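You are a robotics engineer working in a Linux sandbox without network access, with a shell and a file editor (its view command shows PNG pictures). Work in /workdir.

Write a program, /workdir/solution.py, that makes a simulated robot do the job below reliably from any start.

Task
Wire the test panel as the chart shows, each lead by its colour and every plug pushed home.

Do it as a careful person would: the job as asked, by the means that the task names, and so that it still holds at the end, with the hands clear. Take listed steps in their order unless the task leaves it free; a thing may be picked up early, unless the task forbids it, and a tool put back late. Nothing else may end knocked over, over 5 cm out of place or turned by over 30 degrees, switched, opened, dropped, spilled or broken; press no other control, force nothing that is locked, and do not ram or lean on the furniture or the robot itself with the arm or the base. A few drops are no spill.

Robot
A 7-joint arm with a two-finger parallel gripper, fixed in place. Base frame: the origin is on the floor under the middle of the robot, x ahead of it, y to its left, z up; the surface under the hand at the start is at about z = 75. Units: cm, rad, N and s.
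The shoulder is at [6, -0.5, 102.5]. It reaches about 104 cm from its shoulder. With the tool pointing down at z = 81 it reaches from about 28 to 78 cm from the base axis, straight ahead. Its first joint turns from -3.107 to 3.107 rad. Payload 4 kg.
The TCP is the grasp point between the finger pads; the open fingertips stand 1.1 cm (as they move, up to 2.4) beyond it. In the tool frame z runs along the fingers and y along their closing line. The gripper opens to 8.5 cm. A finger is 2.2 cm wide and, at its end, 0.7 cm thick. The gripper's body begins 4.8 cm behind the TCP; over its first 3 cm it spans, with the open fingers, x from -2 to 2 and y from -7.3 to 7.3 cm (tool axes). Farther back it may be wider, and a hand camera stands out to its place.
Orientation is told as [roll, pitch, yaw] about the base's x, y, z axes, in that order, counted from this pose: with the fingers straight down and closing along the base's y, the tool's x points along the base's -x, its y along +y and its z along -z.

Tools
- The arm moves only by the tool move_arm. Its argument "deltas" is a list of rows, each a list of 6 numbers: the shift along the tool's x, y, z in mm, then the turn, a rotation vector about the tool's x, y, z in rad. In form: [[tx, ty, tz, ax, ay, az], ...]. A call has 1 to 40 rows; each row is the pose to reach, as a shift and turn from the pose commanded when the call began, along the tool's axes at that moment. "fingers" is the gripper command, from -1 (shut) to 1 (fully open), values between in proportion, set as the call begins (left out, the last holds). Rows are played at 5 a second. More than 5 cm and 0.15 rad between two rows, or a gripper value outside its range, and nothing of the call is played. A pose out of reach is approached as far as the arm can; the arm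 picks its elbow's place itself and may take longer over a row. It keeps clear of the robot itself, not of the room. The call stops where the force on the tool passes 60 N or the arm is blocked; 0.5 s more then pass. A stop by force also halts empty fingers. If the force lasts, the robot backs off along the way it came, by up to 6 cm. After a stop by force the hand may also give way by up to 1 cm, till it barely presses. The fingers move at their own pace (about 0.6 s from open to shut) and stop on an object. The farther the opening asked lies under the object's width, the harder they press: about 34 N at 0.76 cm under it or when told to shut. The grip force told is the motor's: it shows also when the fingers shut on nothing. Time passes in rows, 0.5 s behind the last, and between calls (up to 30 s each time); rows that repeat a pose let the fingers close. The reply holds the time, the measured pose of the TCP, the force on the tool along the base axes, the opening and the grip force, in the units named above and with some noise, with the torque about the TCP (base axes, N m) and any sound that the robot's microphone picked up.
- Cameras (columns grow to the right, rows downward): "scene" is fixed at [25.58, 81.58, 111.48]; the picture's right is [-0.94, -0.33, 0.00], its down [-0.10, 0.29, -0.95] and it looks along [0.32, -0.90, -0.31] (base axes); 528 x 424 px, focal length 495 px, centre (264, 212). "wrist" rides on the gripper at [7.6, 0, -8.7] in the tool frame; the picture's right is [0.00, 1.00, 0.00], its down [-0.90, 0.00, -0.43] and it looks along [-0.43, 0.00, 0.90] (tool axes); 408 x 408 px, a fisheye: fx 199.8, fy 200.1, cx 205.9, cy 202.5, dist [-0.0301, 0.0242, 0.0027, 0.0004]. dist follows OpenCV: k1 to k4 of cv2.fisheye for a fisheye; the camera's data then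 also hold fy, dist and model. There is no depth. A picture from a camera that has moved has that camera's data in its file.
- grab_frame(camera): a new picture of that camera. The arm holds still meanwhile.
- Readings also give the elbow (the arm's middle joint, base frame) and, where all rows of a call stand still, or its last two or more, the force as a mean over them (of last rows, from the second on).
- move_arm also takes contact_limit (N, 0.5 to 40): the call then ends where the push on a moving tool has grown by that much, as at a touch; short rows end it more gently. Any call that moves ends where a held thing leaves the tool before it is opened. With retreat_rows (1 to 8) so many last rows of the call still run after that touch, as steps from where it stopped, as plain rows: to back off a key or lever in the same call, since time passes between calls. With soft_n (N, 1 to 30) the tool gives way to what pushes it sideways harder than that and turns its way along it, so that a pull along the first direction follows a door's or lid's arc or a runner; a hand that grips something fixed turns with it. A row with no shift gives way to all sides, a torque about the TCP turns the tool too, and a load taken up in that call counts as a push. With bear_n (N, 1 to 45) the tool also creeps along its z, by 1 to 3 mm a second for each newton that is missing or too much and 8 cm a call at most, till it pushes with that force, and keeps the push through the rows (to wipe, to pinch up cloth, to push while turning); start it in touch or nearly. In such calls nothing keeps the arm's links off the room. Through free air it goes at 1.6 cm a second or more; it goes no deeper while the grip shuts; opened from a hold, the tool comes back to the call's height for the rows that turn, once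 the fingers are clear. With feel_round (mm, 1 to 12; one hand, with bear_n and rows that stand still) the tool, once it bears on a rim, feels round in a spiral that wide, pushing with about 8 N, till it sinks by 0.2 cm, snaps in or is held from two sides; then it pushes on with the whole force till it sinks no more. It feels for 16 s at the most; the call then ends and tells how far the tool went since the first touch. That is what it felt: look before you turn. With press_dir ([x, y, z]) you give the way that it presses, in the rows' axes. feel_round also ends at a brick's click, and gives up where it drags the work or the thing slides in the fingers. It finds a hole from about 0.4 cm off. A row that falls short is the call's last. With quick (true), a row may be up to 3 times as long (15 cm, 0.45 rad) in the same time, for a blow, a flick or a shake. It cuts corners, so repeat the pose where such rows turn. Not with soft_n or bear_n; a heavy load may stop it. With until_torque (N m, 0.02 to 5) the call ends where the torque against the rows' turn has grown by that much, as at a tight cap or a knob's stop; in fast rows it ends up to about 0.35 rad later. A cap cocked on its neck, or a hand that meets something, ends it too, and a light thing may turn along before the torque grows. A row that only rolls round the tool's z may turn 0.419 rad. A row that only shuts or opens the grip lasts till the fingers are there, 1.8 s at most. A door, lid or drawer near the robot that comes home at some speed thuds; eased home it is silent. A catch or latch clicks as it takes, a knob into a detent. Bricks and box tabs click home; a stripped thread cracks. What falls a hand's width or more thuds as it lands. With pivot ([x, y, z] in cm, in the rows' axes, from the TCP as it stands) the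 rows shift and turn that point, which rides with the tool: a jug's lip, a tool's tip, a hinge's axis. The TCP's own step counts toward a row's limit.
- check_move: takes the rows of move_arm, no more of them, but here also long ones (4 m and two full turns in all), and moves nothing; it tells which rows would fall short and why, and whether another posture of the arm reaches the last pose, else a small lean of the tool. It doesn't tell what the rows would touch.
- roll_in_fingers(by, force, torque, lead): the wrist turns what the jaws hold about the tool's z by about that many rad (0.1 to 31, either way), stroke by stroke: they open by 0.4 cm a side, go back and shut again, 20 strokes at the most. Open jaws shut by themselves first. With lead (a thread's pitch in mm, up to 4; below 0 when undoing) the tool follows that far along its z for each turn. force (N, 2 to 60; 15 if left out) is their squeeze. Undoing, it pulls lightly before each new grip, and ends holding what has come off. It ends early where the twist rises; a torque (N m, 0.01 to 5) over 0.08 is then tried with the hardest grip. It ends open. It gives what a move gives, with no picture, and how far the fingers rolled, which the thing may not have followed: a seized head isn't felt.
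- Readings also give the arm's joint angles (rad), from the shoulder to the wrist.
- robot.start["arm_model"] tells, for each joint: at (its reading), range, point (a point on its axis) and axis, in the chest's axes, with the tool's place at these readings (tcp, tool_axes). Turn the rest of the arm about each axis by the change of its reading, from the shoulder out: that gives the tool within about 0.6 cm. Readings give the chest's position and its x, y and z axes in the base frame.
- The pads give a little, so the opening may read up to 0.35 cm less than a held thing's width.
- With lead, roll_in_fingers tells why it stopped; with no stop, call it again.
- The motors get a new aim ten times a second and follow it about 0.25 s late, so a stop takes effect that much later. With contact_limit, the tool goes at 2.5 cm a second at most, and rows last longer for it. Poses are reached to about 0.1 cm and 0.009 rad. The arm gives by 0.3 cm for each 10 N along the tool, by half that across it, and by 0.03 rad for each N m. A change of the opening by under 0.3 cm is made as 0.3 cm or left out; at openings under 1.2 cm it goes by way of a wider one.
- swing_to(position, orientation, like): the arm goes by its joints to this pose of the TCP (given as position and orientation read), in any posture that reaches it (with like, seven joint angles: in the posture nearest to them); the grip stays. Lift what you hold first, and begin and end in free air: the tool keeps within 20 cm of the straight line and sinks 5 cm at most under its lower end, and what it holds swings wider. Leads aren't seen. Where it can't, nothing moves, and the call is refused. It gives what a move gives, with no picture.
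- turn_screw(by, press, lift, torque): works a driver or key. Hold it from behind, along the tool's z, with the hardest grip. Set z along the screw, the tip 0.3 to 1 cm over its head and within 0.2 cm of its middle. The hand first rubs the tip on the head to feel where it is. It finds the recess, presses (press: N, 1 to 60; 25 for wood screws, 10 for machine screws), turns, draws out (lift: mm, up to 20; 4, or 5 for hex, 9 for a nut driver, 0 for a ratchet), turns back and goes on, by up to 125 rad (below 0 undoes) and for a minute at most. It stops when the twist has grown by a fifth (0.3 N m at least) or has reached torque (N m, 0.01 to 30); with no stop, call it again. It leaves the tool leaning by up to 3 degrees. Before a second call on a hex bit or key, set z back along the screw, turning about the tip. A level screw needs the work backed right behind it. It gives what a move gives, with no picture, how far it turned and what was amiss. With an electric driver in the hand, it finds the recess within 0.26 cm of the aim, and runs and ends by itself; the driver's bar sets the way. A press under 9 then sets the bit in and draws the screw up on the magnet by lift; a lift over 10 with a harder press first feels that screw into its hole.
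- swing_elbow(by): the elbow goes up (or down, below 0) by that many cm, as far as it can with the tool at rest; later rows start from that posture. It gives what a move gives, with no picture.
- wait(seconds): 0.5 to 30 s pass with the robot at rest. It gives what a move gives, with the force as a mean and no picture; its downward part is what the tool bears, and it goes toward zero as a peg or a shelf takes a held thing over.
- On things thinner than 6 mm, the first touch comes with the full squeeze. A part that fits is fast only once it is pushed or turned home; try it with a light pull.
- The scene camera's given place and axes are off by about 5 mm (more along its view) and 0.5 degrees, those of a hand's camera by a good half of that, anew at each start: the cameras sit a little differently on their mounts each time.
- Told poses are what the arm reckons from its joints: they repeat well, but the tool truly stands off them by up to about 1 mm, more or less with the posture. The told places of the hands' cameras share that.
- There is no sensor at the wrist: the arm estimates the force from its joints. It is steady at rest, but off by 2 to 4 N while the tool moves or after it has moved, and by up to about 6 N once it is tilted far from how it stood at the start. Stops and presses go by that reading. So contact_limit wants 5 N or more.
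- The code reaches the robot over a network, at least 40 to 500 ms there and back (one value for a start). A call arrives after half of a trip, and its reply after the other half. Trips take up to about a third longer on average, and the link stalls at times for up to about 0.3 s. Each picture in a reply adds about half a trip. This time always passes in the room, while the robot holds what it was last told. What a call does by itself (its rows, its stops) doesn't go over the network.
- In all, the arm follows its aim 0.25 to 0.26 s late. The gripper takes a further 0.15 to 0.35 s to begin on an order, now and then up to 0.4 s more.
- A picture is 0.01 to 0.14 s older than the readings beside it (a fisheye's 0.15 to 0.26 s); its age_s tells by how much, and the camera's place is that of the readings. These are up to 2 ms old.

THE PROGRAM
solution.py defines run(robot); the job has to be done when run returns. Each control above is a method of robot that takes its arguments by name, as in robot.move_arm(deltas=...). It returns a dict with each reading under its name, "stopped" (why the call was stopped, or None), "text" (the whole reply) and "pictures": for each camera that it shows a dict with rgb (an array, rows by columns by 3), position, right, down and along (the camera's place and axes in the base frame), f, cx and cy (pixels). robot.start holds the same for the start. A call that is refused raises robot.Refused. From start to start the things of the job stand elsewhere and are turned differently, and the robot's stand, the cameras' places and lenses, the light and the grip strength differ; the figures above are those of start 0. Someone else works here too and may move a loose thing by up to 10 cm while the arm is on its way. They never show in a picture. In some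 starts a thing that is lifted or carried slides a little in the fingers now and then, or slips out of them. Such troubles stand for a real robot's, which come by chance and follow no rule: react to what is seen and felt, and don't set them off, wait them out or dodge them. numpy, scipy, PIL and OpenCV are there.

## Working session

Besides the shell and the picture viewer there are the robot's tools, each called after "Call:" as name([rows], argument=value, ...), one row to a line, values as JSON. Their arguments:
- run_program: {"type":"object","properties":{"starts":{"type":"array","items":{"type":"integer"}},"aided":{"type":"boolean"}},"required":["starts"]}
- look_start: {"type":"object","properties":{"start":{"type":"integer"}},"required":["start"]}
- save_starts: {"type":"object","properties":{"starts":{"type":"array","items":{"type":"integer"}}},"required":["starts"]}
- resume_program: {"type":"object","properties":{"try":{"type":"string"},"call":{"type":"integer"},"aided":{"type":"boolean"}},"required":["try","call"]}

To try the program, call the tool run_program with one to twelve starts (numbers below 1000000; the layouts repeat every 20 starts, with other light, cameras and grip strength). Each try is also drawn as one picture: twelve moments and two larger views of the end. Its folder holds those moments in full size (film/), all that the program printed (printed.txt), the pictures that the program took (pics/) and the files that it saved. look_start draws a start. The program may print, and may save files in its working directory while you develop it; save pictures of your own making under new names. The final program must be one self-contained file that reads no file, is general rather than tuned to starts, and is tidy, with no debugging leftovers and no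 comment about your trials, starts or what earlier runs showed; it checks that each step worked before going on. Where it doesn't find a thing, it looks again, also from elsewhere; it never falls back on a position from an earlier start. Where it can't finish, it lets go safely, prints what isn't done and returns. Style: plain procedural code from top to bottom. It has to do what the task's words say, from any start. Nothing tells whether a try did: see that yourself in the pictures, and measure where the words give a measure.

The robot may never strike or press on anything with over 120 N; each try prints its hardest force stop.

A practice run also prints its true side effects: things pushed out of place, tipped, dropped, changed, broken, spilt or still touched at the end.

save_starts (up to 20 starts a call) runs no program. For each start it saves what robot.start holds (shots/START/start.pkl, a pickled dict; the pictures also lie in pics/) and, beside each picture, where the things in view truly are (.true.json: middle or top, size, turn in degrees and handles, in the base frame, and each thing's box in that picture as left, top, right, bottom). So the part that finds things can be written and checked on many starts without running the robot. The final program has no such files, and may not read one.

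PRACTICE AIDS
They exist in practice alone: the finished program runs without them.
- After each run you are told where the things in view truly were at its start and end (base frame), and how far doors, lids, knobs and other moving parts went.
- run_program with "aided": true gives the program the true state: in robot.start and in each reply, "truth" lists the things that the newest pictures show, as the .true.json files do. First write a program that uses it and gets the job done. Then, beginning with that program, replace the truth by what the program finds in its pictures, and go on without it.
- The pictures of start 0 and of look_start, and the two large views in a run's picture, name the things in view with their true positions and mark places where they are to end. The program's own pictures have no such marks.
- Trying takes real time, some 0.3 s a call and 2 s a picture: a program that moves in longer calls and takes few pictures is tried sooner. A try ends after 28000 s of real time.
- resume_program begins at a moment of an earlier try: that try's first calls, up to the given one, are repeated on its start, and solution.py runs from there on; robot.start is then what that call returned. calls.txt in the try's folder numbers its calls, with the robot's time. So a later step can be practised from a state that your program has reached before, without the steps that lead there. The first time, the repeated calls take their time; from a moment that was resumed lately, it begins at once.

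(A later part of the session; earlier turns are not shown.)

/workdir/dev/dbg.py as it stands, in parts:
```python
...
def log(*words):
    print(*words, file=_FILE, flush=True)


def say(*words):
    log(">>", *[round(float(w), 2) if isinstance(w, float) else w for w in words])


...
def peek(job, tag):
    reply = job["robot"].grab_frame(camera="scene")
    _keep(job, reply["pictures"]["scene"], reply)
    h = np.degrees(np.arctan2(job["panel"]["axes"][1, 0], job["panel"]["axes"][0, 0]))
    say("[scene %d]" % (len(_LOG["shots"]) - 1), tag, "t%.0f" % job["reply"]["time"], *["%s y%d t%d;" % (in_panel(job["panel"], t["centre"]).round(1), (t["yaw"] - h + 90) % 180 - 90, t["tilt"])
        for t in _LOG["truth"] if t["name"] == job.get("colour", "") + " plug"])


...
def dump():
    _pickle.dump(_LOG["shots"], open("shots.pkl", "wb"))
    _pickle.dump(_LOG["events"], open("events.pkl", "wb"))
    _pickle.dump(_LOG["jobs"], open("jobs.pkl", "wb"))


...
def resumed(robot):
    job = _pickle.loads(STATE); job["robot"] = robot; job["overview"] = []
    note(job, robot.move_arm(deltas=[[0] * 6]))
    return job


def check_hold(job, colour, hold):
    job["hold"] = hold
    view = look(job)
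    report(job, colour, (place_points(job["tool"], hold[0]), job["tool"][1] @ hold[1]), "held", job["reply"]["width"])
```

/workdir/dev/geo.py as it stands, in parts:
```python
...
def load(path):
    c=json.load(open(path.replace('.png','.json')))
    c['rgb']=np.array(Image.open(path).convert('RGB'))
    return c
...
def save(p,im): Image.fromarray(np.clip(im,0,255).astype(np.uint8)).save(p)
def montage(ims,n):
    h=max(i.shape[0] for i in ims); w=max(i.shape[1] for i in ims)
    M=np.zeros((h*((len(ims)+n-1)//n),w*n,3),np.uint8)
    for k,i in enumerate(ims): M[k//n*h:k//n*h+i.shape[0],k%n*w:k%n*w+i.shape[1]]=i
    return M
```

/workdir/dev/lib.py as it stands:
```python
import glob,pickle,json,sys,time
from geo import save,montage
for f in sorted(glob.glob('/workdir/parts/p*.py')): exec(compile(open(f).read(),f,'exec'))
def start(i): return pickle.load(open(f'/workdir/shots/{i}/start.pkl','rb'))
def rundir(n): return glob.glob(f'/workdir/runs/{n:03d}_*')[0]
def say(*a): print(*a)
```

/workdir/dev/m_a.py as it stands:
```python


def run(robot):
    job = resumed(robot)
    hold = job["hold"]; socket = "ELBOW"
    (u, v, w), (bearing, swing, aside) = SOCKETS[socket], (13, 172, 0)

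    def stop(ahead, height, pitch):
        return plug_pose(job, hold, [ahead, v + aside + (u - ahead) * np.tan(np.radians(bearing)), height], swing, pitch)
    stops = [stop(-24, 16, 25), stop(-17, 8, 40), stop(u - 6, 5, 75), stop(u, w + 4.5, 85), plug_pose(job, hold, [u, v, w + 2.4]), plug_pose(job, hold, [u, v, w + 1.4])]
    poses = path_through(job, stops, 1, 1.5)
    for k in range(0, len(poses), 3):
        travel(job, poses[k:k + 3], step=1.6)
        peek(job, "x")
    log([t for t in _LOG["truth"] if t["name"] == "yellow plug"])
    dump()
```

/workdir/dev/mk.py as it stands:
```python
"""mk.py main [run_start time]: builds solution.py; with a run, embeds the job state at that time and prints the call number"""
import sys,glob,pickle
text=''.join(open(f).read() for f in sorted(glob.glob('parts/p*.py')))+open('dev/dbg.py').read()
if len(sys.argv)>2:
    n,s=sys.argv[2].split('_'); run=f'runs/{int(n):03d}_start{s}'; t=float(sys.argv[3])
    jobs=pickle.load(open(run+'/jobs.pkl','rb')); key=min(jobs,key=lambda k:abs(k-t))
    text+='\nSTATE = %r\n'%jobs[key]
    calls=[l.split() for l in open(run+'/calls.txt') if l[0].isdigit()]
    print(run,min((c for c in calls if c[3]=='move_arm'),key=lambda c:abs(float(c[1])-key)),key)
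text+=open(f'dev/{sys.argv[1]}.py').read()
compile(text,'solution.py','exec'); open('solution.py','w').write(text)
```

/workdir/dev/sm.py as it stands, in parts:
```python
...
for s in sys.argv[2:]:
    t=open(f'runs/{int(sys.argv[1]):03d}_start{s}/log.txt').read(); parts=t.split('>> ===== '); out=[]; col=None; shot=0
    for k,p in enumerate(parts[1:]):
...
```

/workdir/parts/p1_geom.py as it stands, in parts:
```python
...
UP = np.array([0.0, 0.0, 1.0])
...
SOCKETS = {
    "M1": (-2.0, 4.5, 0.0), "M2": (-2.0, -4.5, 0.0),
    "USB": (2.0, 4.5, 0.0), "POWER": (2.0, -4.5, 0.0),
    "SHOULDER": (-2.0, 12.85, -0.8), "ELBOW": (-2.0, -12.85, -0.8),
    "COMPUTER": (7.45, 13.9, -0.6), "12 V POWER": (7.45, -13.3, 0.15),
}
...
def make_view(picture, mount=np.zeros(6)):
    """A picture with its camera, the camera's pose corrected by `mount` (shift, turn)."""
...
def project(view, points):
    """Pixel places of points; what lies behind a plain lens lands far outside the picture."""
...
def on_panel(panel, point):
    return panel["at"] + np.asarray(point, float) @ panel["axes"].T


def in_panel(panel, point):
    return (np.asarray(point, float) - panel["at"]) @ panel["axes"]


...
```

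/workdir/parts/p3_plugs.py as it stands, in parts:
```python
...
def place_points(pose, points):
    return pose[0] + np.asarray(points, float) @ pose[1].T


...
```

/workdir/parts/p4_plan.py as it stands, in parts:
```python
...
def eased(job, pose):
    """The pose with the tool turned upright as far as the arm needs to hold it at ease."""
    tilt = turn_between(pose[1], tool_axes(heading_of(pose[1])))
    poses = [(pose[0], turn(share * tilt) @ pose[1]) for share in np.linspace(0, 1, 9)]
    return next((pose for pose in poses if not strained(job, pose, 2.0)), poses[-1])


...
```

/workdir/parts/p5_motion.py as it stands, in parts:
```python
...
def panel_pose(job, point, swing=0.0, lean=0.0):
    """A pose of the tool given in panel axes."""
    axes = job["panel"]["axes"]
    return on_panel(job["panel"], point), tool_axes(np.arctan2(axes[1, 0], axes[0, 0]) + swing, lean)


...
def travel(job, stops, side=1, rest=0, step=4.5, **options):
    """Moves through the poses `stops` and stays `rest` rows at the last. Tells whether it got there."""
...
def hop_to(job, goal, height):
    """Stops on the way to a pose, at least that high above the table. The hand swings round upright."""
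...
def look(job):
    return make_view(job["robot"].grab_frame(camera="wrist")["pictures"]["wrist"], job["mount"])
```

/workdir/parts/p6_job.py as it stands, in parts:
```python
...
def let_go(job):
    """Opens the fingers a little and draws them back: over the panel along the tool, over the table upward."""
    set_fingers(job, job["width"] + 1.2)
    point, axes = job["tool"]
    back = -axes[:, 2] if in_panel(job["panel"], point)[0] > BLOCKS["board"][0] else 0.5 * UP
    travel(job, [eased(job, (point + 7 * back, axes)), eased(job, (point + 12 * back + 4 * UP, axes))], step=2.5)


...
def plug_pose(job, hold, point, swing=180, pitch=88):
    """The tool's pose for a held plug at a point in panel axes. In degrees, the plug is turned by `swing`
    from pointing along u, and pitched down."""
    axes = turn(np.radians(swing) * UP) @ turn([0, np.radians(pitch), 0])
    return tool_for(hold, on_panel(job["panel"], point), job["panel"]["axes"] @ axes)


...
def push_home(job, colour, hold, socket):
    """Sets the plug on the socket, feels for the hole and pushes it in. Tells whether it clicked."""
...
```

View /workdir/pics/a.png

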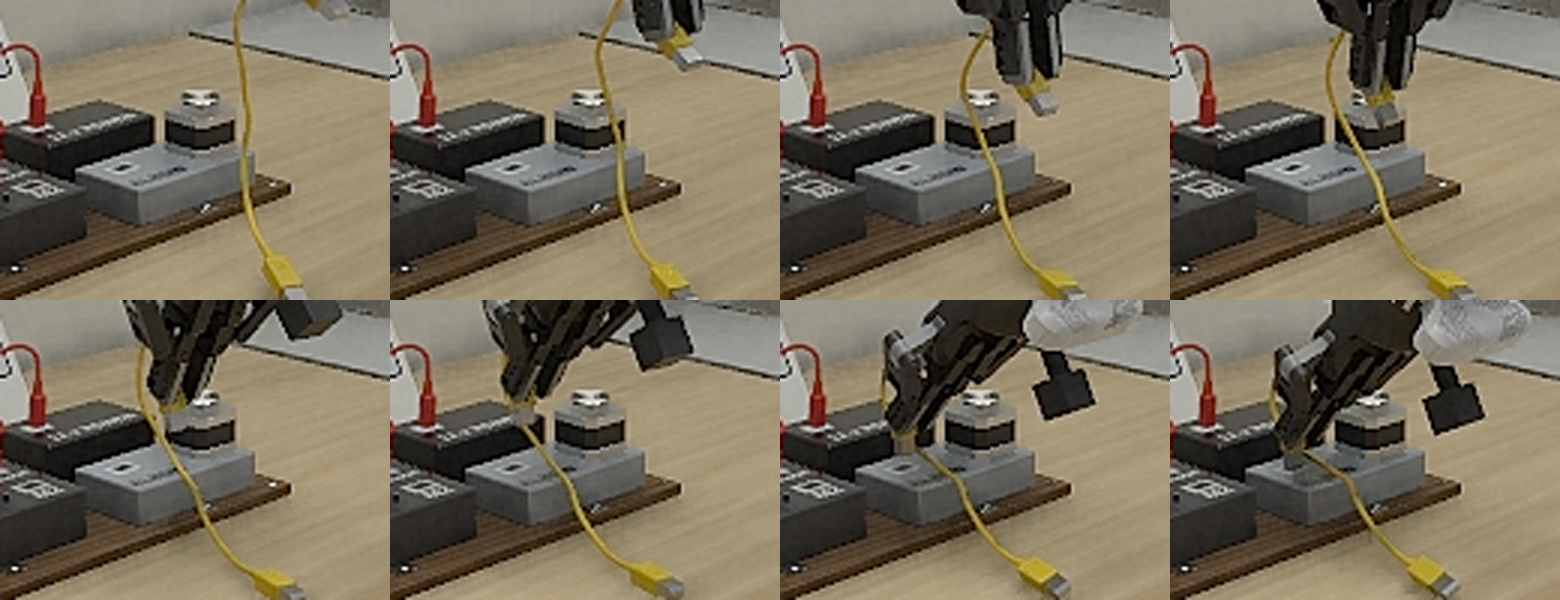

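```bash
cd /workdir && cat > dev/m_t.py <<'E'


def run(robot):
    job = resumed(robot)
    hold = job["hold"]; u, v, w = SOCKETS[SOCK]
    for way in WAYS:
        travel(job, [eased(job, plug_pose(job, hold, [u + way[0], v + way[1], w + way[2]], *way[3:]))], step=1.5)
        peek(job, "x")
    look(job)
    push_home(job, job["colour"], hold, SOCK)
    peek(job, "in")
    let_go(job)
    peek(job, "free")
    travel(job, hop_to(job, panel_pose(job, [u - 14, v + 3, 9], 0, 0.35), 14), rest=2)
    look(job)
    dump()
E
cat > dev/tr.sh <<'E'
#!/bin/bash
# tr.sh RUN_START TIME SOCKET WAYS
(echo; echo "SOCK = '$3'"; echo "WAYS = $4"; cat dev/m_t.py) > dev/m_a.py; python3 dev/mk.py m_a $1 $2
E
cat > dev/trs.py <<'E'
import pickle,cv2,numpy as np,sys,re
sys.path.insert(0,'dev')
from lib import *
d=sorted(glob.glob('runs/*'))[-1]; print(d)
for l in open(d+'/log.txt'):
    if 'scene' in l: print(l.split(' t',1)[0][10:],[x for x in re.findall(r'\[[^\]]*\] y\S+ t\d+',l) if float(x[1:].split(']')[0].split()[2])<-0.9])
    if 'push' in l and l[0]=='>': print(l[:70])
sh=pickle.load(open(d+'/shots.pkl','rb')); ims=[]
for i in range(len(sh)-8,len(sh)):
    if sh[i]['rgb'].shape[1]>408:
        if i in (len(sh)-3,len(sh)-2):
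            v=make_view(sh[i]); c=project(v,on_panel(sh[i]['panel'],[-7,float(sys.argv[1]),0])).astype(int)
            im=(255*(sh[i]['rgb'][c[1]-51:c[1]+51,c[0]-68:c[0]+68]/255)**0.7).astype(np.uint8); ims.append(cv2.resize(im,None,fx=3,fy=3,interpolation=cv2.INTER_CUBIC))
    elif i==len(sh)-1: ims.append(sh[i]['rgb'][:306])
    else: pre=sh[i]['rgb'][102:]
cv2.imwrite('pics/a.png',np.hstack([pre]+ims)[...,::-1])
E
chmod +x dev/tr.sh; dev/tr.sh 25_4 488 ELBOW "[(-20,15,22,165,20),(-17,14,15,165,25),(-11,10,9,165,40),(-5,5.5,5,175,70),(0,2,4,180,85),(0,0,2.4,180,88)]"
```

```text
runs/025_start4 ['209', '487.6', 's', 'move_arm'] 487.6
```

Call:
resume_program(try="runs/025_start4", call=209, aided=true)

```text
start 4: the program ran to its end; ended at 530 s after 26 calls; force stops 0; side effects: none; picture: runs/027_start4/film.png
truly, at the start (base frame, cm): blue lead middle [40.5, 0.6, 75.4]; blue plug middle [45.6, 14.5, 75.6], turned -28.0 degrees; blue plug middle [37.0, -13.8, 75.6], turned -14.0 degrees; yellow lead middle [44.9, 17.4, 75.3]; yellow plug middle [47.7, 31.9, 75.6], turned -11.0 degrees; yellow plug middle [41.9, 2.8, 75.6], turned -12.0 degrees; white lead middle [53.8, -7.7, 75.3]; white plug middle [54.6, 6.9, 75.4], turned -3.0 degrees; white plug middle [53.1, -22.3, 75.4], turned -3.0 degrees; red lead middle [57.5, 24.4, 75.3]; red plug middle [57.0, 39.0, 75.5], turned 2.0 degrees; red plug middle [57.9, 9.7, 75.5], turned 2.0 degrees
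truly, at the end (base frame, cm): blue lead middle [65.8, 14.1, 83.8]; blue plug middle [64.6, 19.7, 79.9], turned -90.0 degrees; blue plug middle [64.6, 11.3, 80.7], turned -90.0 degrees; yellow lead middle [63.9, -3.4, 78.9]; yellow plug middle [52.7, 1.3, 75.6], turned -108.0 degrees; yellow plug middle [64.6, -6.1, 79.9], turned -90.0 degrees; white lead middle [73.9, 13.7, 84.3]; white plug middle [68.6, 11.2, 81.0], turned 90.0 degrees; white plug middle [74.1, 20.7, 80.2], turned 90.0 degrees; red lead middle [71.7, -0.6, 83.7]; red plug middle [68.6, 2.3, 80.8], turned 91.0 degrees; red plug middle [74.0, -6.6, 80.9], turned 90.0 degrees; wiring chart middle [89.3, 8.1, 88.3], turned -89.0 degrees
```

```bash
cd /workdir && python3 dev/trs.py -8
```

```text
runs/027_start4
0] x ['[-17.7  -4.   -2. ] y55 t13']
1] x ['[-15.5  -4.9  -3.2] y67 t66']
2] x ['[-15.1  -4.8  -3.9] y74 t90']
3] x ['[-15.1  -4.8  -3.9] y74 t90']
4] x ['[-13.9  -5.4  -3.9] y71 t90']
5] x ['[-13.9  -5.4  -3.9] y71 t90']
>>   push ELBOW 4 [-0.04  0.06  0.08] [ 3. -1.  1.] {'snap'} 4.5 [0.12
8] in ['[-14.   -5.4  -3.9] y71 t89']
9] free ['[-14.   -5.4  -3.9] y71 t89']
```

View /workdir/pics/a.png

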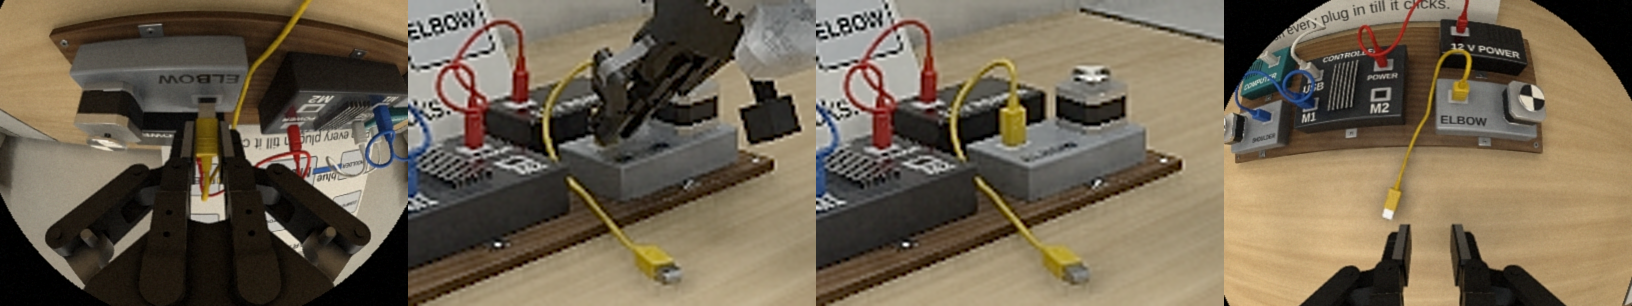

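```bash
cd /workdir && cat > dev/pf.py <<'E'
"""pf.py RUN starts: failed first pushes with the true hold error, and crops"""
import sys,re,pickle; sys.path.insert(0,'dev')
from geo import *
ims=[]; ok=[]
for s in sys.argv[2:]:
    d=f'runs/{int(sys.argv[1]):03d}_start{s}'; t=open(d+'/log.txt').read(); sh=None
    for p in t.split('>> ===== ')[1:]:
        held=re.findall(r'\[shot (\d+)\]\n>>   held .*?err\(d,w,n\) \[(.*?)\] yaw (\S+) tilt (\S+) (\S+)',p); push=re.findall(r'>>   push (.*?) (\d) \[(.*?)\] \[(.*?)\] (\S+)',p)
        if not push or len(held)<2: continue
        e=np.array(held[1][1].split(),float)
        if len(push)==1 and ' in t' in p: ok.append([*e,float(held[1][2]),float(held[1][3])]); continue
        f=re.findall(r'faces .*?rpy \[(.*?)\] err\(d,w,n\) \[(.*?)\] yaw (\S+) tilt (\S+)',p)
        print(s,'#'+held[1][0],push[0][0],'IN2' if ' in t' in p else 'FAIL','grip e',held[0][1].split(),'pre e',e,held[1][2:],'end',push[0][2].split(),'fit',f[-1][1].split() if f else '',f[-1][2:] if f else '')
        sh=sh or pickle.load(open(d+'/shots.pkl','rb')); im=sh[int(held[1][0])]['rgb'][140:290,131:281].copy(); im=cv2.resize(im,None,fx=1.5,fy=1.5); cv2.putText(im,s+'#'+held[1][0],(2,14),0,.5,(255,255,0)); ims.append(im)
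ok=np.array(ok); print(len(ok),'ok: mean',ok.mean(0).round(2),'sd',ok.std(0).round(2),'max',abs(ok).max(0))
if ims: save('pics/a.png',montage(ims,7))
E
python3 dev/pf.py 25 1 4 6 7 12 14 15 2 5 9 | tr -d "'"
```

```text
1 #13 USB FAIL grip e [-0.49, 0.06, -0.05] pre e [-0.47  0.04 -0.1 ] (0.8, -8.0, 1.6) end [0.28, -0.42, 0.85] fit [-0.05, -0.03, -0.1] (0.7, -3.5)
1 #42 COMPUTER FAIL grip e [0.01, -0., -0.11] pre e [-0.02  0.02 -0.12] (-0.1, -2.7, 1.6) end [-0.45, 0.03, 0.37] fit [-0.01, 0., -0.13] (0.4, -2.9)
4 #86 ELBOW IN2 grip e [-0.08, -0.08, -0.08] pre e [ 0.02 -0.11 -0.14] (0.2, -1.1, 1.48) end [0.07, -0.15, 1.24] fit  
6 #20 COMPUTER FAIL grip e [0.3, -0.06, -0.15] pre e [ 0.21 -0.11 -0.03] (0.1, -3.0, 1.6) end [-0.89, -0.38, 0.81] fit [0.18, -0.1, -0.08] (0.9, -3.2)
6 #30 COMPUTER FAIL grip e [0.11, -0.11, -0.02] pre e [ 0.18 -0.06 -0.02] (0.2, -3.1, 1.6) end [-0.81, 0.1, 0.84] fit [0.13, -0.16, -0.02] (0.3, -2.6)
6 #72 SHOULDER FAIL grip e [0.12, -0.07, -0.12] pre e [ 0.07 -0.09 -0.03] (0.4, -3.1, 1.48) end [-0.6, -0.65, 1.24] fit [0.06, -0.1, -0.12] (0.1, 0.4)
6 #113 ELBOW IN2 grip e [-0.02, -0.1, 0.16] pre e [ 0.01 -0.09  0.12] (0.1, -1.0, 1.48) end [-0.26, 0.54, 1.31] fit  
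7 #59 ELBOW FAIL grip e [-0.22, -0.04, 0.11] pre e [-0.23 -0.06  0.06] (0.9, -0.7, 1.5) end [0.17, 1.23, 1.39] fit [-0.1, -0.15, -0.16] (0.6, -2.5)
12 #73 ELBOW FAIL grip e [-0.14, 0., 0.] pre e [-0.23 -0.05  0.02] (0.0, -12.1, 1.47) end [-0.56, 0.27, 1.35] fit [-0.09, 0., -0.29] (1.2, -2.8)
14 #72 ELBOW IN2 grip e [-0.04, -0.05, 0.09] pre e [-0.04 -0.02  0.13] (0.1, -0.1, 1.48) end [-0.75, 0.74, 1.33] fit  
14 #79 ELBOW IN2 grip e [-0.12, -0.05, 0.11] pre e [ 0.04 -0.03  0.01] (0.0, -1.9, 1.48) end [-0.82, -0.46, 1.31] fit  
15 #28 COMPUTER FAIL grip e [0.03, 0.03, 0.02] pre e [ 0.02 -0.04 -0.02] (0.3, -9.7, 1.6) end [-0.01, -0.61, 0.53] fit [0.11, -0.09, 0.] (-0.5, -3.7)
15 #72 12 V POWER FAIL grip e [0.62, -0.02, 0.12] pre e [0.67 0.02 0.17] (-88.0, -144.7, 1.12) end [0.18, 0.55, -0.12] fit [0.73, -0.15, 0.17] (9.8, -28.2)
2 #79 ELBOW IN2 grip e [-0.18, 0., 0.03] pre e [-0.21 -0.08 -0.01] (0.2, -2.3, 1.51) end [-0.04, -0.27, 1.34] fit  
9 #13 USB FAIL grip e [-0.03, 0.02, -0.] pre e [-0.04  0.02  0.07] (1.1, -1.1, 1.61) end [-0.5, 0., 0.46] fit [-0.06, -0.04, -0.04] (0.6, -3.2)
9 #105 M1 FAIL grip e [-0.09, 0.03, -0.2] pre e [-0.13  0.01 -0.2 ] (0.2, -9.6, 1.5) end [0.4, -0.58, 1.16] fit [-0.03, -0.1, -0.14] (-4.6, -7.3)
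75 ok: mean [-0.07 -0.03 -0.01 -0.98 -1.75] sd [ 0.08  0.05  0.09 17.72  1.9 ] max [ 0.26  0.15  0.27 89.    7.7 ]
```

View /workdir/pics/a.png

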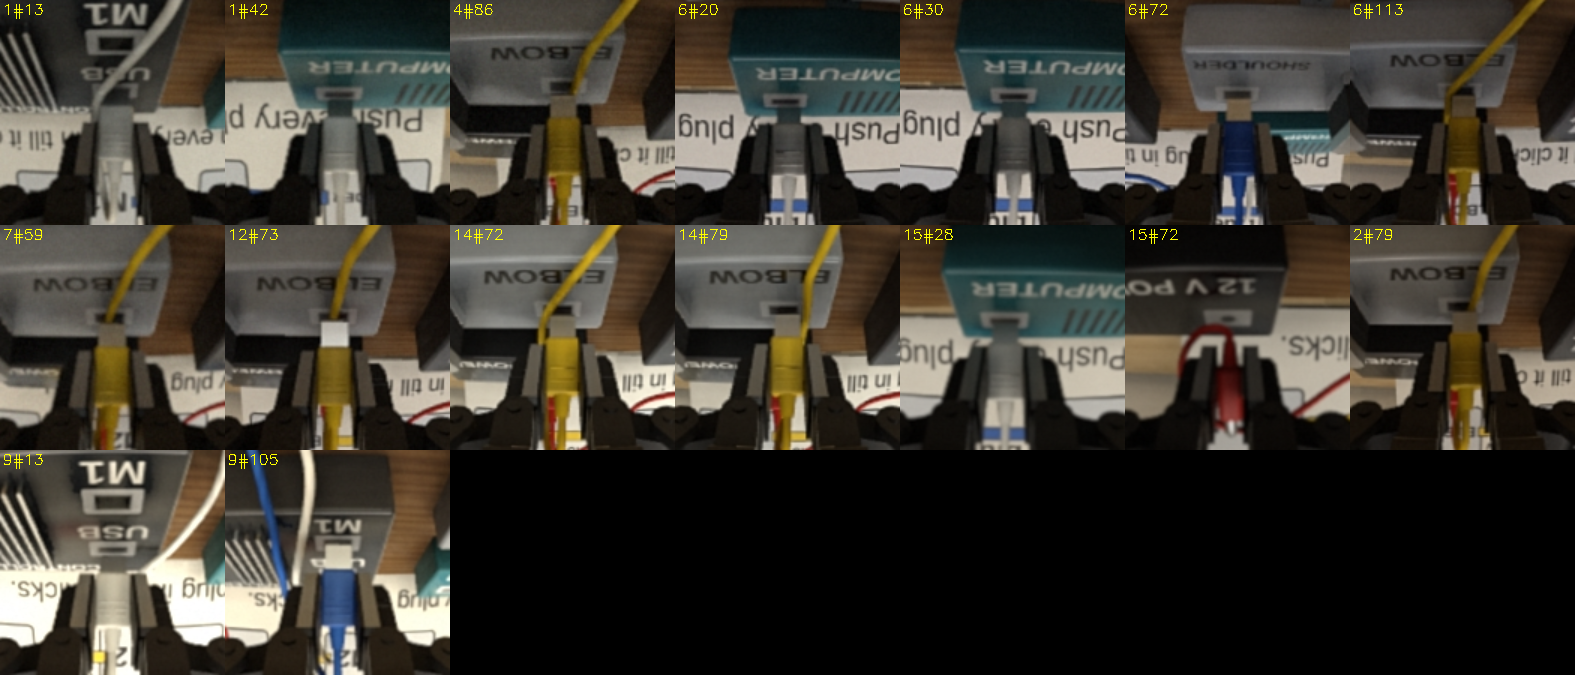

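```bash
cd /workdir && cat > dev/t13.py <<'E'
import sys,re; sys.path.insert(0,'dev')
from lib import *
np.set_printoptions(precision=2,suppress=True,linewidth=200)
al={k:[] for k in SOCKETS}
for d in sorted(glob.glob('runs/%s_*'%sys.argv[1])):
    sh=pickle.load(open(d+'/shots.pkl','rb')); last=[s for s in sh if s['rgb'].shape[1]>408][-1]; P=last['panel']; row=[]
    for k,c in SOCKETS.items():
        ps=[in_panel(P,t['centre'])-c for t in last['truth'] if t['name'].endswith('plug') and t['tilt']<6]
        p=min(ps,key=np.linalg.norm)
        if np.linalg.norm(p[:2])<1: al[k].append(p); row.append(p)
    print(d[5:],np.mean(row,0),np.array(row)[:,1])
for k in al: print(k,np.mean(al[k],0),np.std(al[k],0))
E
python3 dev/t13.py 025; grep -hE ">>   push .*snap" runs/025_start*/log.txt | python3 -c "
import sys,re,numpy as np,collections
D=collections.defaultdict(list)
for l in sys.stdin:
    m=re.search(r'push (.*?) \d \[(.*?)\] \[.*?\] \S+ (\S+)',l); 
    try: D[m[1]].append([*map(float,m[2].split()),float(m[3])])
    except: pass
for k,v in D.items(): print(k,len(v),np.mean(v,0).round(2),np.std(v,0).round(2))"
```

```text
025_start1 [-0.    0.03  1.32] [ 0.03  0.03  0.04  0.04  0.08 -0.02  0.05 -0.05]
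025_start12 [-0.06  0.01  1.35] [ 0.02  0.02  0.02  0.07 -0.03  0.03 -0.07]
025_start14 [ 0.09 -0.1   1.33] [-0.08 -0.08 -0.17 -0.07 -0.03 -0.13 -0.06 -0.16]
025_start15 [ 0.02 -0.01  1.23] [-0.01 -0.01 -0.01 -0.01  0.04 -0.06 -0.02]
025_start2 [ 0.04 -0.03  1.22] [ 0.04 -0.06  0.03 -0.07  0.09 -0.11  0.03 -0.17]
025_start4 [-0.07  0.01  1.3 ] [ 0.06  0.06 -0.07  0.03  0.11  0.01 -0.01 -0.11]
025_start5 [-0.07 -0.05  1.26] [-0.   -0.1  -0.   -0.   -0.05 -0.05 -0.   -0.2 ]
025_start6 [ 0.19 -0.18  1.39] [-0.13 -0.24 -0.14 -0.08 -0.17 -0.25 -0.25]
025_start7 [ 0.07 -0.07  1.28] [-0.12 -0.11 -0.11  0.03 -0.07 -0.   -0.1 ]
025_start9 [ 0.05 -0.02  1.27] [ 0.01  0.01 -0.01 -0.01  0.06 -0.04 -0.12]
M1 [ 0.02 -0.02  1.25] [0.08 0.06 0.04]
M2 [ 0.   -0.02  1.19] [0.06 0.06 0.07]
USB [ 0.01 -0.05  1.44] [0.09 0.09 0.07]
POWER [ 0.02 -0.03  1.35] [0.07 0.06 0.04]
SHOULDER [0.02 0.03 1.23] [0.11 0.06 0.06]
ELBOW [ 0.01 -0.07  1.24] [0.08 0.05 0.06]
COMPUTER [ 0.1  -0.03  1.4 ] [0.11 0.09 0.07]
12 V POWER [ 0.02 -0.14  1.24] [0.11 0.06 0.05]
USB 19 [-0.01 -0.01  0.05  5.73] [0.08 0.04 0.06 1.06]
COMPUTER 8 [ 0.16  0.01 -0.01  7.19] [0.05 0.07 0.1  1.84]
POWER 15 [ 0.   -0.02  0.03  5.29] [0.05 0.05 0.12 2.42]
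12 V POWER 9 [ 0.07 -0.1  -0.14  6.22] [0.15 0.05 0.07 3.1 ]
M1 13 [-0.03  0.01  0.02  5.03] [0.1  0.04 0.05 1.6 ]
SHOULDER 10 [ 0.07  0.05 -0.01  4.54] [0.08 0.06 0.04 0.5 ]
ELBOW 48 [-0.   -0.06  0.04  4.94] [0.06 0.05 0.06 1.42]
M2 7 [ 0.08 -0.    0.02  4.16] [0.04 0.06 0.04 0.26]
```

```bash
cd /workdir && for x in "9 13" "1 42" "6 20"; do set -- $x; grep -A12 "\[shot $2\]" runs/025_start$1/log.txt | grep -vE "shot|lay down" | sed -E 's/q \[.*el [0-9.]+//; s/  +/ /g' | cut -c1-230 | head -9; echo; done; grep -hE "push .*snap" runs/025_start6/log.txt | cut -c1-50 | head -7
```

```text
>> held [2.2 4.5 2.7] rpy err(d,w,n) [-0.04 0.02 0.07] yaw 1.1 tilt -1.1 1.61
 t91.9 [-0.57 4.52 3.23] [-0.01 -0.7 0.01] F [11.5, 4.0, 7.9] w 1.61 
>> push USB 4 [-0.5 0. 0.46] [12. 4. 8.] set() 17.9 [ 0.16 -0.02]
 t93.8 [-0.47 4.53 3.33] [-0.01 -0.66 0. ] F [0.6, 1.1, 8.0] w 1.61 
 t97.5 [-0.64 4.56 2.62] [-0. -0.69 0. ] F [-0.5, 1.1, 6.3] w 1.61 stopped in row 14: the force on the tool changed by as much as was asked; the commanded pose now lies on the row's line, as far along as the tool got
>> press [-0.58 0.04 -0.16] [-0. 1. 6.] set()
 t99.1 [0.18 4.53 4.45] [-0. -0.66 0.01] F [1.0, 1.9, -0.1] w 1.61 
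 t100.4 [0.23 4.51 4.07] [-0. -0.66 0.01] F [1.4, 1.4, 2.7] w 1.61 
>> held [2.2 4.5 2.6] rpy err(d,w,n) [ 0.68 -0.03 0.11] yaw 0.4 tilt -10.9 1.61

>> held [ 7.7 13.9 2. ] rpy err(d,w,n) [-0.02 0.02 -0.12] yaw -0.1 tilt -2.7 1.6
 t416.8 [ 4.98 13.92 2.65] [ 0. -0.74 -0.01] F [1.2, -5.0, 5.9] w 1.6 
>> push COMPUTER 4 [-0.45 0.03 0.37] [ 1. -5. 6.] set() 18.1 [0.18 0.04]
 t418.4 [ 5.03 13.95 2.69] [ 0. -0.73 -0. ] F [-6.1, -6.1, 7.5] w 1.6 
 t422.2 [ 4.92 13.91 1.98] [ 0. -0.76 -0. ] F [-0.4, -5.8, 28.6] w 1.6 
>> press [-0.45 0.02 -0.26] [-0. -6. 29.] set()
 t423.9 [ 5. 13.91 2.03] [ 0.01 -0.72 -0. ] F [-2.3, -2.9, 11.0] w 1.6 
 t425.6 [ 5.09 13.97 2.11] [-0.01 -0.7 0. ] F [-4.9, -1.7, -3.2] w 1.6 
>> held [ 7.1 14. 0.5] rpy err(d,w,n) [ 0.77 -0.01 0.02] yaw -0.2 tilt -3.3 1.6

>> held [ 7.6 14. 2. ] rpy err(d,w,n) [ 0.21 -0.11 -0.03] yaw 0.1 tilt -3.0 1.6
 t157.1 [ 4.66 13.48 3.08] [ 0. -0.68 -1.56] F [2.0, -0.9, 10.0] w 1.6 
>> push COMPUTER 4 [-0.89 -0.38 0.81] [ 1. 2. 10.] set() 15.0 [0.13 0.06]
 t159.5 [ 5.1 13.71 3.11] [-0.01 -0.65 -1.57] F [-3.5, 9.8, 13.9] w 1.6 
 t163.4 [ 5.04 13.72 3.08] [ 0.01 -0.69 -1.58] F [-0.3, 4.0, 5.8] w 1.6 stopped in row 15: the force on the tool changed by as much as was asked; the commanded pose now lies on the row's line, as far along as the tool got
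>> press [-0.48 -0.18 0.83] [-4. -0. 6.] set()
 t165.0 [ 5.71 13.9 3.74] [-0. -0.66 -1.56] F [0.6, 2.1, 2.7] w 1.6 
 t166.4 [ 5.71 13.9 3.68] [ 0.01 -0.66 -1.57] F [-1.0, 2.5, 3.6] w 1.6 
>> held [ 7.6 13.9 2.1] rpy err(d,w,n) [ 0.2 -0.07 -0.01] yaw 0.2 tilt -4.0 1.6

>>   push USB 4 [ 0.19 -0.11  0.18] [-2.  1.  4.] 
>>   push COMPUTER 4 [ 0.25 -0.13  0.14] [-3. -0. 
>>   push POWER 4 [ 0.1  -0.09  0.14] [-5.  1.  4.
>>   push 12 V POWER 4 [ 0.08 -0.19 -0.05] [-1.  1
>>   push SHOULDER 4 [ 0.26 -0.05 -0.05] [-3.  0. 
>>   push ELBOW 4 [-0.13 -0.14  0.2 ] [-3.  1.  5.
>>   push ELBOW 4 [ 0.06 -0.13  0.02] [-2. -0.  3.
```

```bash
cd /workdir && grep -B2 "\[shot 13\]" runs/025_start9/log.txt | cut -c1-60; cat > dev/m_a.py <<'E'


def run(robot):
    job = resumed(robot)
    hold = job["hold"]; socket = "USB"; place, tip = np.array(SOCKETS[socket]), 0.9

    def offset():
        return in_panel(job["panel"], place_points(job["tool"], hold[0])) - place
    for du, dv in [(x, 0) for x in (0.7, 0.55, 0.4, 0.3, 0.2, 0.1, 0, -0.1, -0.2, -0.3, -0.45, -0.6)] + [(0.05, y) for y in (0.45, 0.3, 0.2, -0.2, -0.3, -0.45)]:
        travel(job, [plug_pose(job, hold, place + [du, dv, tip + 0.45])], rest=2, step=0.5)
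        o0 = offset(); f0 = np.array(job["reply"]["contact_force"])
        travel(job, [plug_pose(job, hold, place + [du, dv, 0.0])], step=0.12, contact_limit=7)
        say(du, dv, o0, offset(), np.round((job["reply"]["contact_force"] - f0) @ job["panel"]["axes"]), job["heard"], bool(job["reply"]["stopped"]))
        point, axes = job["tool"]
        travel(job, [(point + (tip + 0.45 - offset()[2]) * UP, axes)], step=0.5)
    check_hold(job, "white", hold)
    dump()
E
python3 dev/mk.py m_a 25_9 74.0
```

```text
   t72.7 [0.15 4.47 4.46] [ 0.   -0.66  0.  ] F [2.0, 0.9, 3
   t74.0 [0.19 4.48 4.18] [ 0.   -0.66  0.  ] F [0.4, 0.0, 2
>> [shot 13]
runs/025_start9 ['37', '74.0', 's', 'move_arm'] 74.0
```

Call:
resume_program(try="runs/025_start9", call=37, aided=true)

```text
start 9: the program ran to its end; ended at 160 s after 56 calls; force stops 0; side effects: white drive lead b is still touched; picture: runs/028_start9/film.png
truly, at the start (base frame, cm): blue lead middle [39.3, 1.8, 75.4]; blue plug middle [43.3, 16.1, 75.6], turned -15.0 degrees; blue plug middle [35.5, -12.5, 75.6], turned -15.0 degrees; yellow lead middle [47.6, 27.7, 75.4]; yellow plug middle [46.0, 42.4, 75.6], turned 6.0 degrees; yellow plug middle [49.3, 13.0, 75.6], turned 9.0 degrees; white lead middle [45.7, 6.5, 75.3]; white plug middle [49.9, 20.5, 75.4], turned -16.0 degrees; white plug middle [41.7, -7.6, 75.4], turned -16.0 degrees; red lead middle [55.6, 37.5, 75.3]; red plug middle [54.7, 52.2, 75.5], turned 3.0 degrees; red plug middle [56.4, 22.9, 75.5], turned 3.0 degrees
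truly, at the end (base frame, cm): blue lead middle [39.3, 1.8, 75.4]; blue plug middle [43.3, 16.1, 75.6], turned -15.0 degrees; blue plug middle [35.5, -12.5, 75.6], turned -15.0 degrees; yellow lead middle [46.0, 28.5, 75.4]; yellow plug middle [46.0, 43.4, 75.6], turned -8.0 degrees; yellow plug middle [47.6, 13.8, 75.6], turned 7.0 degrees; white lead middle [66.0, 23.6, 80.4]; white plug middle [54.5, 27.1, 75.7], turned -107.0 degrees; white plug middle [68.8, 20.9, 82.2], turned -90.0 degrees; red lead middle [55.7, 37.5, 75.3]; red plug middle [56.5, 22.8, 75.6], turned 0.0 degrees; wiring chart middle [88.4, 25.8, 88.3], turned -91.0 degrees
```

```bash
cd /workdir && grep "^>>" runs/028_start9/log.txt | cut -c1-120; tail -9 runs/028_start9/log.txt | cut -c1-12
```

```text
>> 0.7 0 [0.65 0.   1.35] [0.69 0.   1.  ] [0. 1. 1.] set() True
>> 0.55 0 [0.59 0.   1.42] [0.58 0.05 1.01] [-1.  3.  2.] set() True
>> 0.4 0 [ 0.36 -0.06  1.38] [ 0.36 -0.05  1.  ] [-4. -0.  1.] set() True
>> 0.3 0 [0.23 0.03 1.37] [0.25 0.02 0.96] [-1.  0.  4.] set() True
>> 0.2 0 [ 0.24 -0.02  1.38] [0.23 0.03 0.91] [ 1. -1.  3.] set() True
>> 0.1 0 [ 0.12 -0.04  1.35] [0.14 0.03 0.81] [-1. -1.  2.] set() True
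>> 0 0 [ 0.01 -0.07  1.39] [0.06 0.03 0.93] [-0.  0.  2.] set() True
>> -0.1 0 [-0.07 -0.07  1.41] [-0.09  0.01  0.79] [1. 0. 2.] set() True
>> -0.2 0 [-0.23 -0.05  1.41] [-0.17 -0.04  0.78] [ 0. -2.  4.] set() True
>> -0.3 0 [-0.2  -0.05  1.37] [-0.25 -0.    0.74] [ 1. -0.  3.] set() True
>> -0.45 0 [-0.49  0.03  1.38] [-0.39  0.01  0.75] [0. 0. 4.] set() True
>> -0.6 0 [-0.62 -0.07  1.4 ] [-0.51  0.01  0.7 ] [-0. -1.  3.] set() True
>> 0.05 0.45 [0.15 0.45 1.3 ] [0.08 0.44 0.88] [ 1.  1. -1.] set() True
>> 0.05 0.3 [0.01 0.31 1.4 ] [-0.02  0.25  0.9 ] [-1. -1.  2.] set() True
>> 0.05 0.2 [-0.04  0.24  1.39] [0.02 0.19 0.91] [-0. -1.  3.] set() True
>> 0.05 -0.2 [ 0.   -0.27  1.35] [ 0.04 -0.21  0.88] [-2. -0.  1.] set() True
>> 0.05 -0.3 [ 0.12 -0.21  1.41] [ 0.07 -0.29  0.89] [ 2. -0.  2.] set() True
>> 0.05 -0.45 [ 0.04 -0.39  1.39] [ 0.03 -0.44  0.88] [-0. -3.  3.] set() True
>> [shot 0]
>>   held [2.1 4.1 2.7] rpy  err(d,w,n) [ 0.06 -0.01  0.22] yaw 0.1 tilt -7.9 1.61
   t154.8 [0
>> 0.05 -0.3
   t155.6 [0
   t156.9 [0
   t159.3 [0
>> 0.05 -0.4
   t160.1 [0
>> [shot 0]
>>   held [2
```

```bash
cd /workdir && ls && ls parts dev && wc -l parts/*.py && cat parts/p1_geom.py
```

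```text
dev
parts
parts_v20
parts_v22
pics
runs
shots
solution.py
start0
dev:
ba0.pkl
ba0.py
base.py
dbg.py
e1.py
ed.py
geo.py
ik.py
lg.sh
lib.py
loose.py
m_a.py
m_t.py
main1.py
main2.py
main3.py
main4.py
main5.py
main5x.py
main6.py
main7.py
main8.py
mk.py
pan.py
pf.py
pre.py
resume.py
show.py
sm.py
t1.py
t10.py
t11.py
t12.py
t13.py
t2.py
t3.py
t4.py
t5.py
t6.py
t7.py
t8.py
t9.py
tags.py
tr.sh
trs.py

parts:
p1_geom.py
p2_panel.py
p3_plugs.py
p4_plan.py
p5_motion.py
p6_job.py
  138 parts/p1_geom.py
  106 parts/p2_panel.py
  219 parts/p3_plugs.py
  165 parts/p4_plan.py
  143 parts/p5_motion.py
  391 parts/p6_job.py
 1162 total
"""Wires the drive test panel with its four leads.

Lengths are in cm. A pose is a point and a 3 x 3 matrix whose columns are its axes.
Panel axes: u from its front edge to its back, v to the left along it, w up. Their origin
lies on the controller's top, amid its four sockets.
Plug axes: x the way it points, y across its broad side, z across its flat side. Their
origin is the middle of the grip's front face, which ends up on the socket.
"""
from contextlib import suppress
from itertools import product

import cv2
import numpy as np
from scipy import ndimage
from scipy.optimize import least_squares
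from scipy.spatial.transform import Rotation

UP = np.array([0.0, 0.0, 1.0])
TOOL_DOWN = np.diag([-1.0, 1.0, -1.0])
NOMINAL_TABLE = 75.0
CAMERA = np.array([7.6, 0.0, -8.7])  # the hand camera, in tool axes
WRIST = 31.0  # from the TCP back to the wrist
UPPER_ARM, FOREARM = 42.1, 31.4
FINGER_ROW = 226  # below this row the hand's picture shows the gripper

# The chart's four links, each with the socket first that leaves room for the loose end on
# its left. The back row comes first, because the hand reaches it across the front row.
LINKS = [("USB", "COMPUTER"), ("POWER", "12 V POWER"), ("M1", "SHOULDER"), ("ELBOW", "M2")]

# The panel. Blocks are (u from, u to, v from, v to, w of the top).
PANEL_HEIGHT = 4.42
BLOCKS = {
    "board": (-7.4, 11.6, -25.0, 25.0, -3.65),
    "controller": (-4.7, 5.05, -6.85, 6.85, 0.0),
    "fins": (-3.3, 3.1, -1.6, 1.6, 0.7),
    "shoulder": (-5.95, 0.2, 10.5, 22.3, -0.8),
    "elbow": (-5.95, 0.2, -22.3, -10.5, -0.8),
    "shoulder motor": (-4.9, -0.5, 17.2, 21.6, 3.3),
    "elbow motor": (-4.9, -0.5, -21.6, -17.2, 3.3),
    "computer": (3.6, 9.65, 11.4, 21.4, -0.6),
    "supply": (3.75, 9.65, -21.7, -11.0, 0.15),
}
SOCKETS = {
    "M1": (-2.0, 4.5, 0.0), "M2": (-2.0, -4.5, 0.0),
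    "USB": (2.0, 4.5, 0.0), "POWER": (2.0, -4.5, 0.0),
    "SHOULDER": (-2.0, 12.85, -0.8), "ELBOW": (-2.0, -12.85, -0.8),
    "COMPUTER": (7.45, 13.9, -0.6), "12 V POWER": (7.45, -13.3, 0.15),
}
HOLES = {"M1": (0.95, 1.35), "M2": (0.95, 1.35), "SHOULDER": (0.95, 1.35), "ELBOW": (0.95, 1.35),
         "USB": (0.6, 1.35), "COMPUTER": (0.6, 1.35), "POWER": (0.7,), "12 V POWER": (0.7,)}

# The plugs: the grip's length, half width, half thickness and edge radius; the metal tip's
# length, half width and half thickness. A tapering sleeve joins the grip to the cable.
DRIVE_PLUG = {"grip": (2.6, 0.75, 0.6, 0.12), "tip": (1.2, 0.6, 0.4), "round": False}
PLUGS = {"blue": DRIVE_PLUG, "yellow": DRIVE_PLUG,
         "white": {"grip": (2.5, 0.8, 0.45, 0.12), "tip": (0.9, 0.6, 0.23), "round": False},
         "red": {"grip": (2.6, 0.55, 0.55, 0.28), "tip": (0.9, 0.28, 0.28), "round": True}}
SLEEVE = 1.1
# Ways to draw a lead to its first socket, each of which rolls the far plug differently: how far from
# the left it comes and the plug's swing (degrees), and how far left of the socket the cable is laid.
TRAILS = [(22, 168, 0.3), (-3, 183, -2.0), (13, 172, 0.0), (5, 180, 2.5), (30, 165, 0.0), (3, 185, -1.0), (13, 172, 1.5)]
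WOOD = np.array([1.0, 0.885, 0.71])  # the table's hue where the white lead looks white


# ---------------------------------------------------------------- geometry and cameras

def turn(vector):
    return cv2.Rodrigues(np.asarray(vector, float))[0]


def turn_between(a, b):
    """Rotation vector, in base axes, that takes the axes a to the axes b."""
    return Rotation.from_matrix(b @ a.T).as_rotvec()


def unit(v):
    return v / np.linalg.norm(v)


def wrap(angle):
    return (angle + np.pi) % (2 * np.pi) - np.pi


def make_view(picture, mount=np.zeros(6)):
    """A picture with its camera, the camera's pose corrected by `mount` (shift, turn)."""
    left, _, right = np.linalg.svd(np.array([picture["right"], picture["down"], picture["along"]], float).T)
    axes = left @ right
    return {"rgb": np.asarray(picture["rgb"], np.float32), "raw": picture,
            "at": np.array(picture["position"], float) + axes @ mount[:3], "axes": axes @ turn(mount[3:]),
            "f": np.array([picture["f"], picture.get("fy", picture["f"])]),
            "centre": np.array([picture["cx"], picture["cy"]]) - 0.5, "dist": picture.get("dist"),
            "fisheye": picture.get("model") == "fisheye"}


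def project(view, points):
    """Pixel places of points; what lies behind a plain lens lands far outside the picture."""
    q = (np.asarray(points, float) - view["at"]) @ view["axes"]
    if not view["fisheye"]:
        return view["centre"] + view["f"] * q[..., :2] / np.maximum(q[..., 2:], 1e-3)
    radius = np.hypot(q[..., 0], q[..., 1]) + 1e-9
    angle = np.arctan2(radius, q[..., 2])
    k, a2 = view["dist"], np.minimum(angle, 1.5) ** 2
    bent = angle * (1 + a2 * (k[0] + a2 * (k[1] + a2 * (k[2] + a2 * k[3]))))
    return view["centre"] + view["f"] * q[..., :2] * (bent / radius)[..., None]


def sample(image, pixels):
    pixels = np.clip(pixels, -1e4, 1e4).astype(np.float32)
    return cv2.remap(image, pixels[..., 0], pixels[..., 1], cv2.INTER_LINEAR)


def plane_grid(origin, axes, u_range, v_range, per_cm):
    """Points of a plane; rows run along the first axis, columns along the second."""
    u = np.arange(round(u_range[0] * per_cm), round(u_range[1] * per_cm) + 1) / per_cm
    v = np.arange(round(v_range[0] * per_cm), round(v_range[1] * per_cm) + 1) / per_cm
    return origin + u[:, None, None] * axes[:, 0] + v[None, :, None] * axes[:, 1]


def on_panel(panel, point):
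    return panel["at"] + np.asarray(point, float) @ panel["axes"].T


def in_panel(panel, point):
    return (np.asarray(point, float) - panel["at"]) @ panel["axes"]


def ramp(x, low, high):
    return np.clip((x - low) / (high - low), 0, 1)


def to_plane(view, pixel, height):
    """The point at that height which the fisheye shows at that pixel."""
    flat = (np.asarray(pixel, float) - view["centre"]) / view["f"]
    angle = bent = np.linalg.norm(flat) + 1e-9
    for _ in range(8):
        angle = bent / np.polyval([*view["dist"][::-1], 1], angle ** 2)
    ray = view["axes"] @ [*(flat * np.sin(angle) / bent), np.cos(angle)]
    return view["at"] + ray * (height - view["at"][2]) / ray[2]
```

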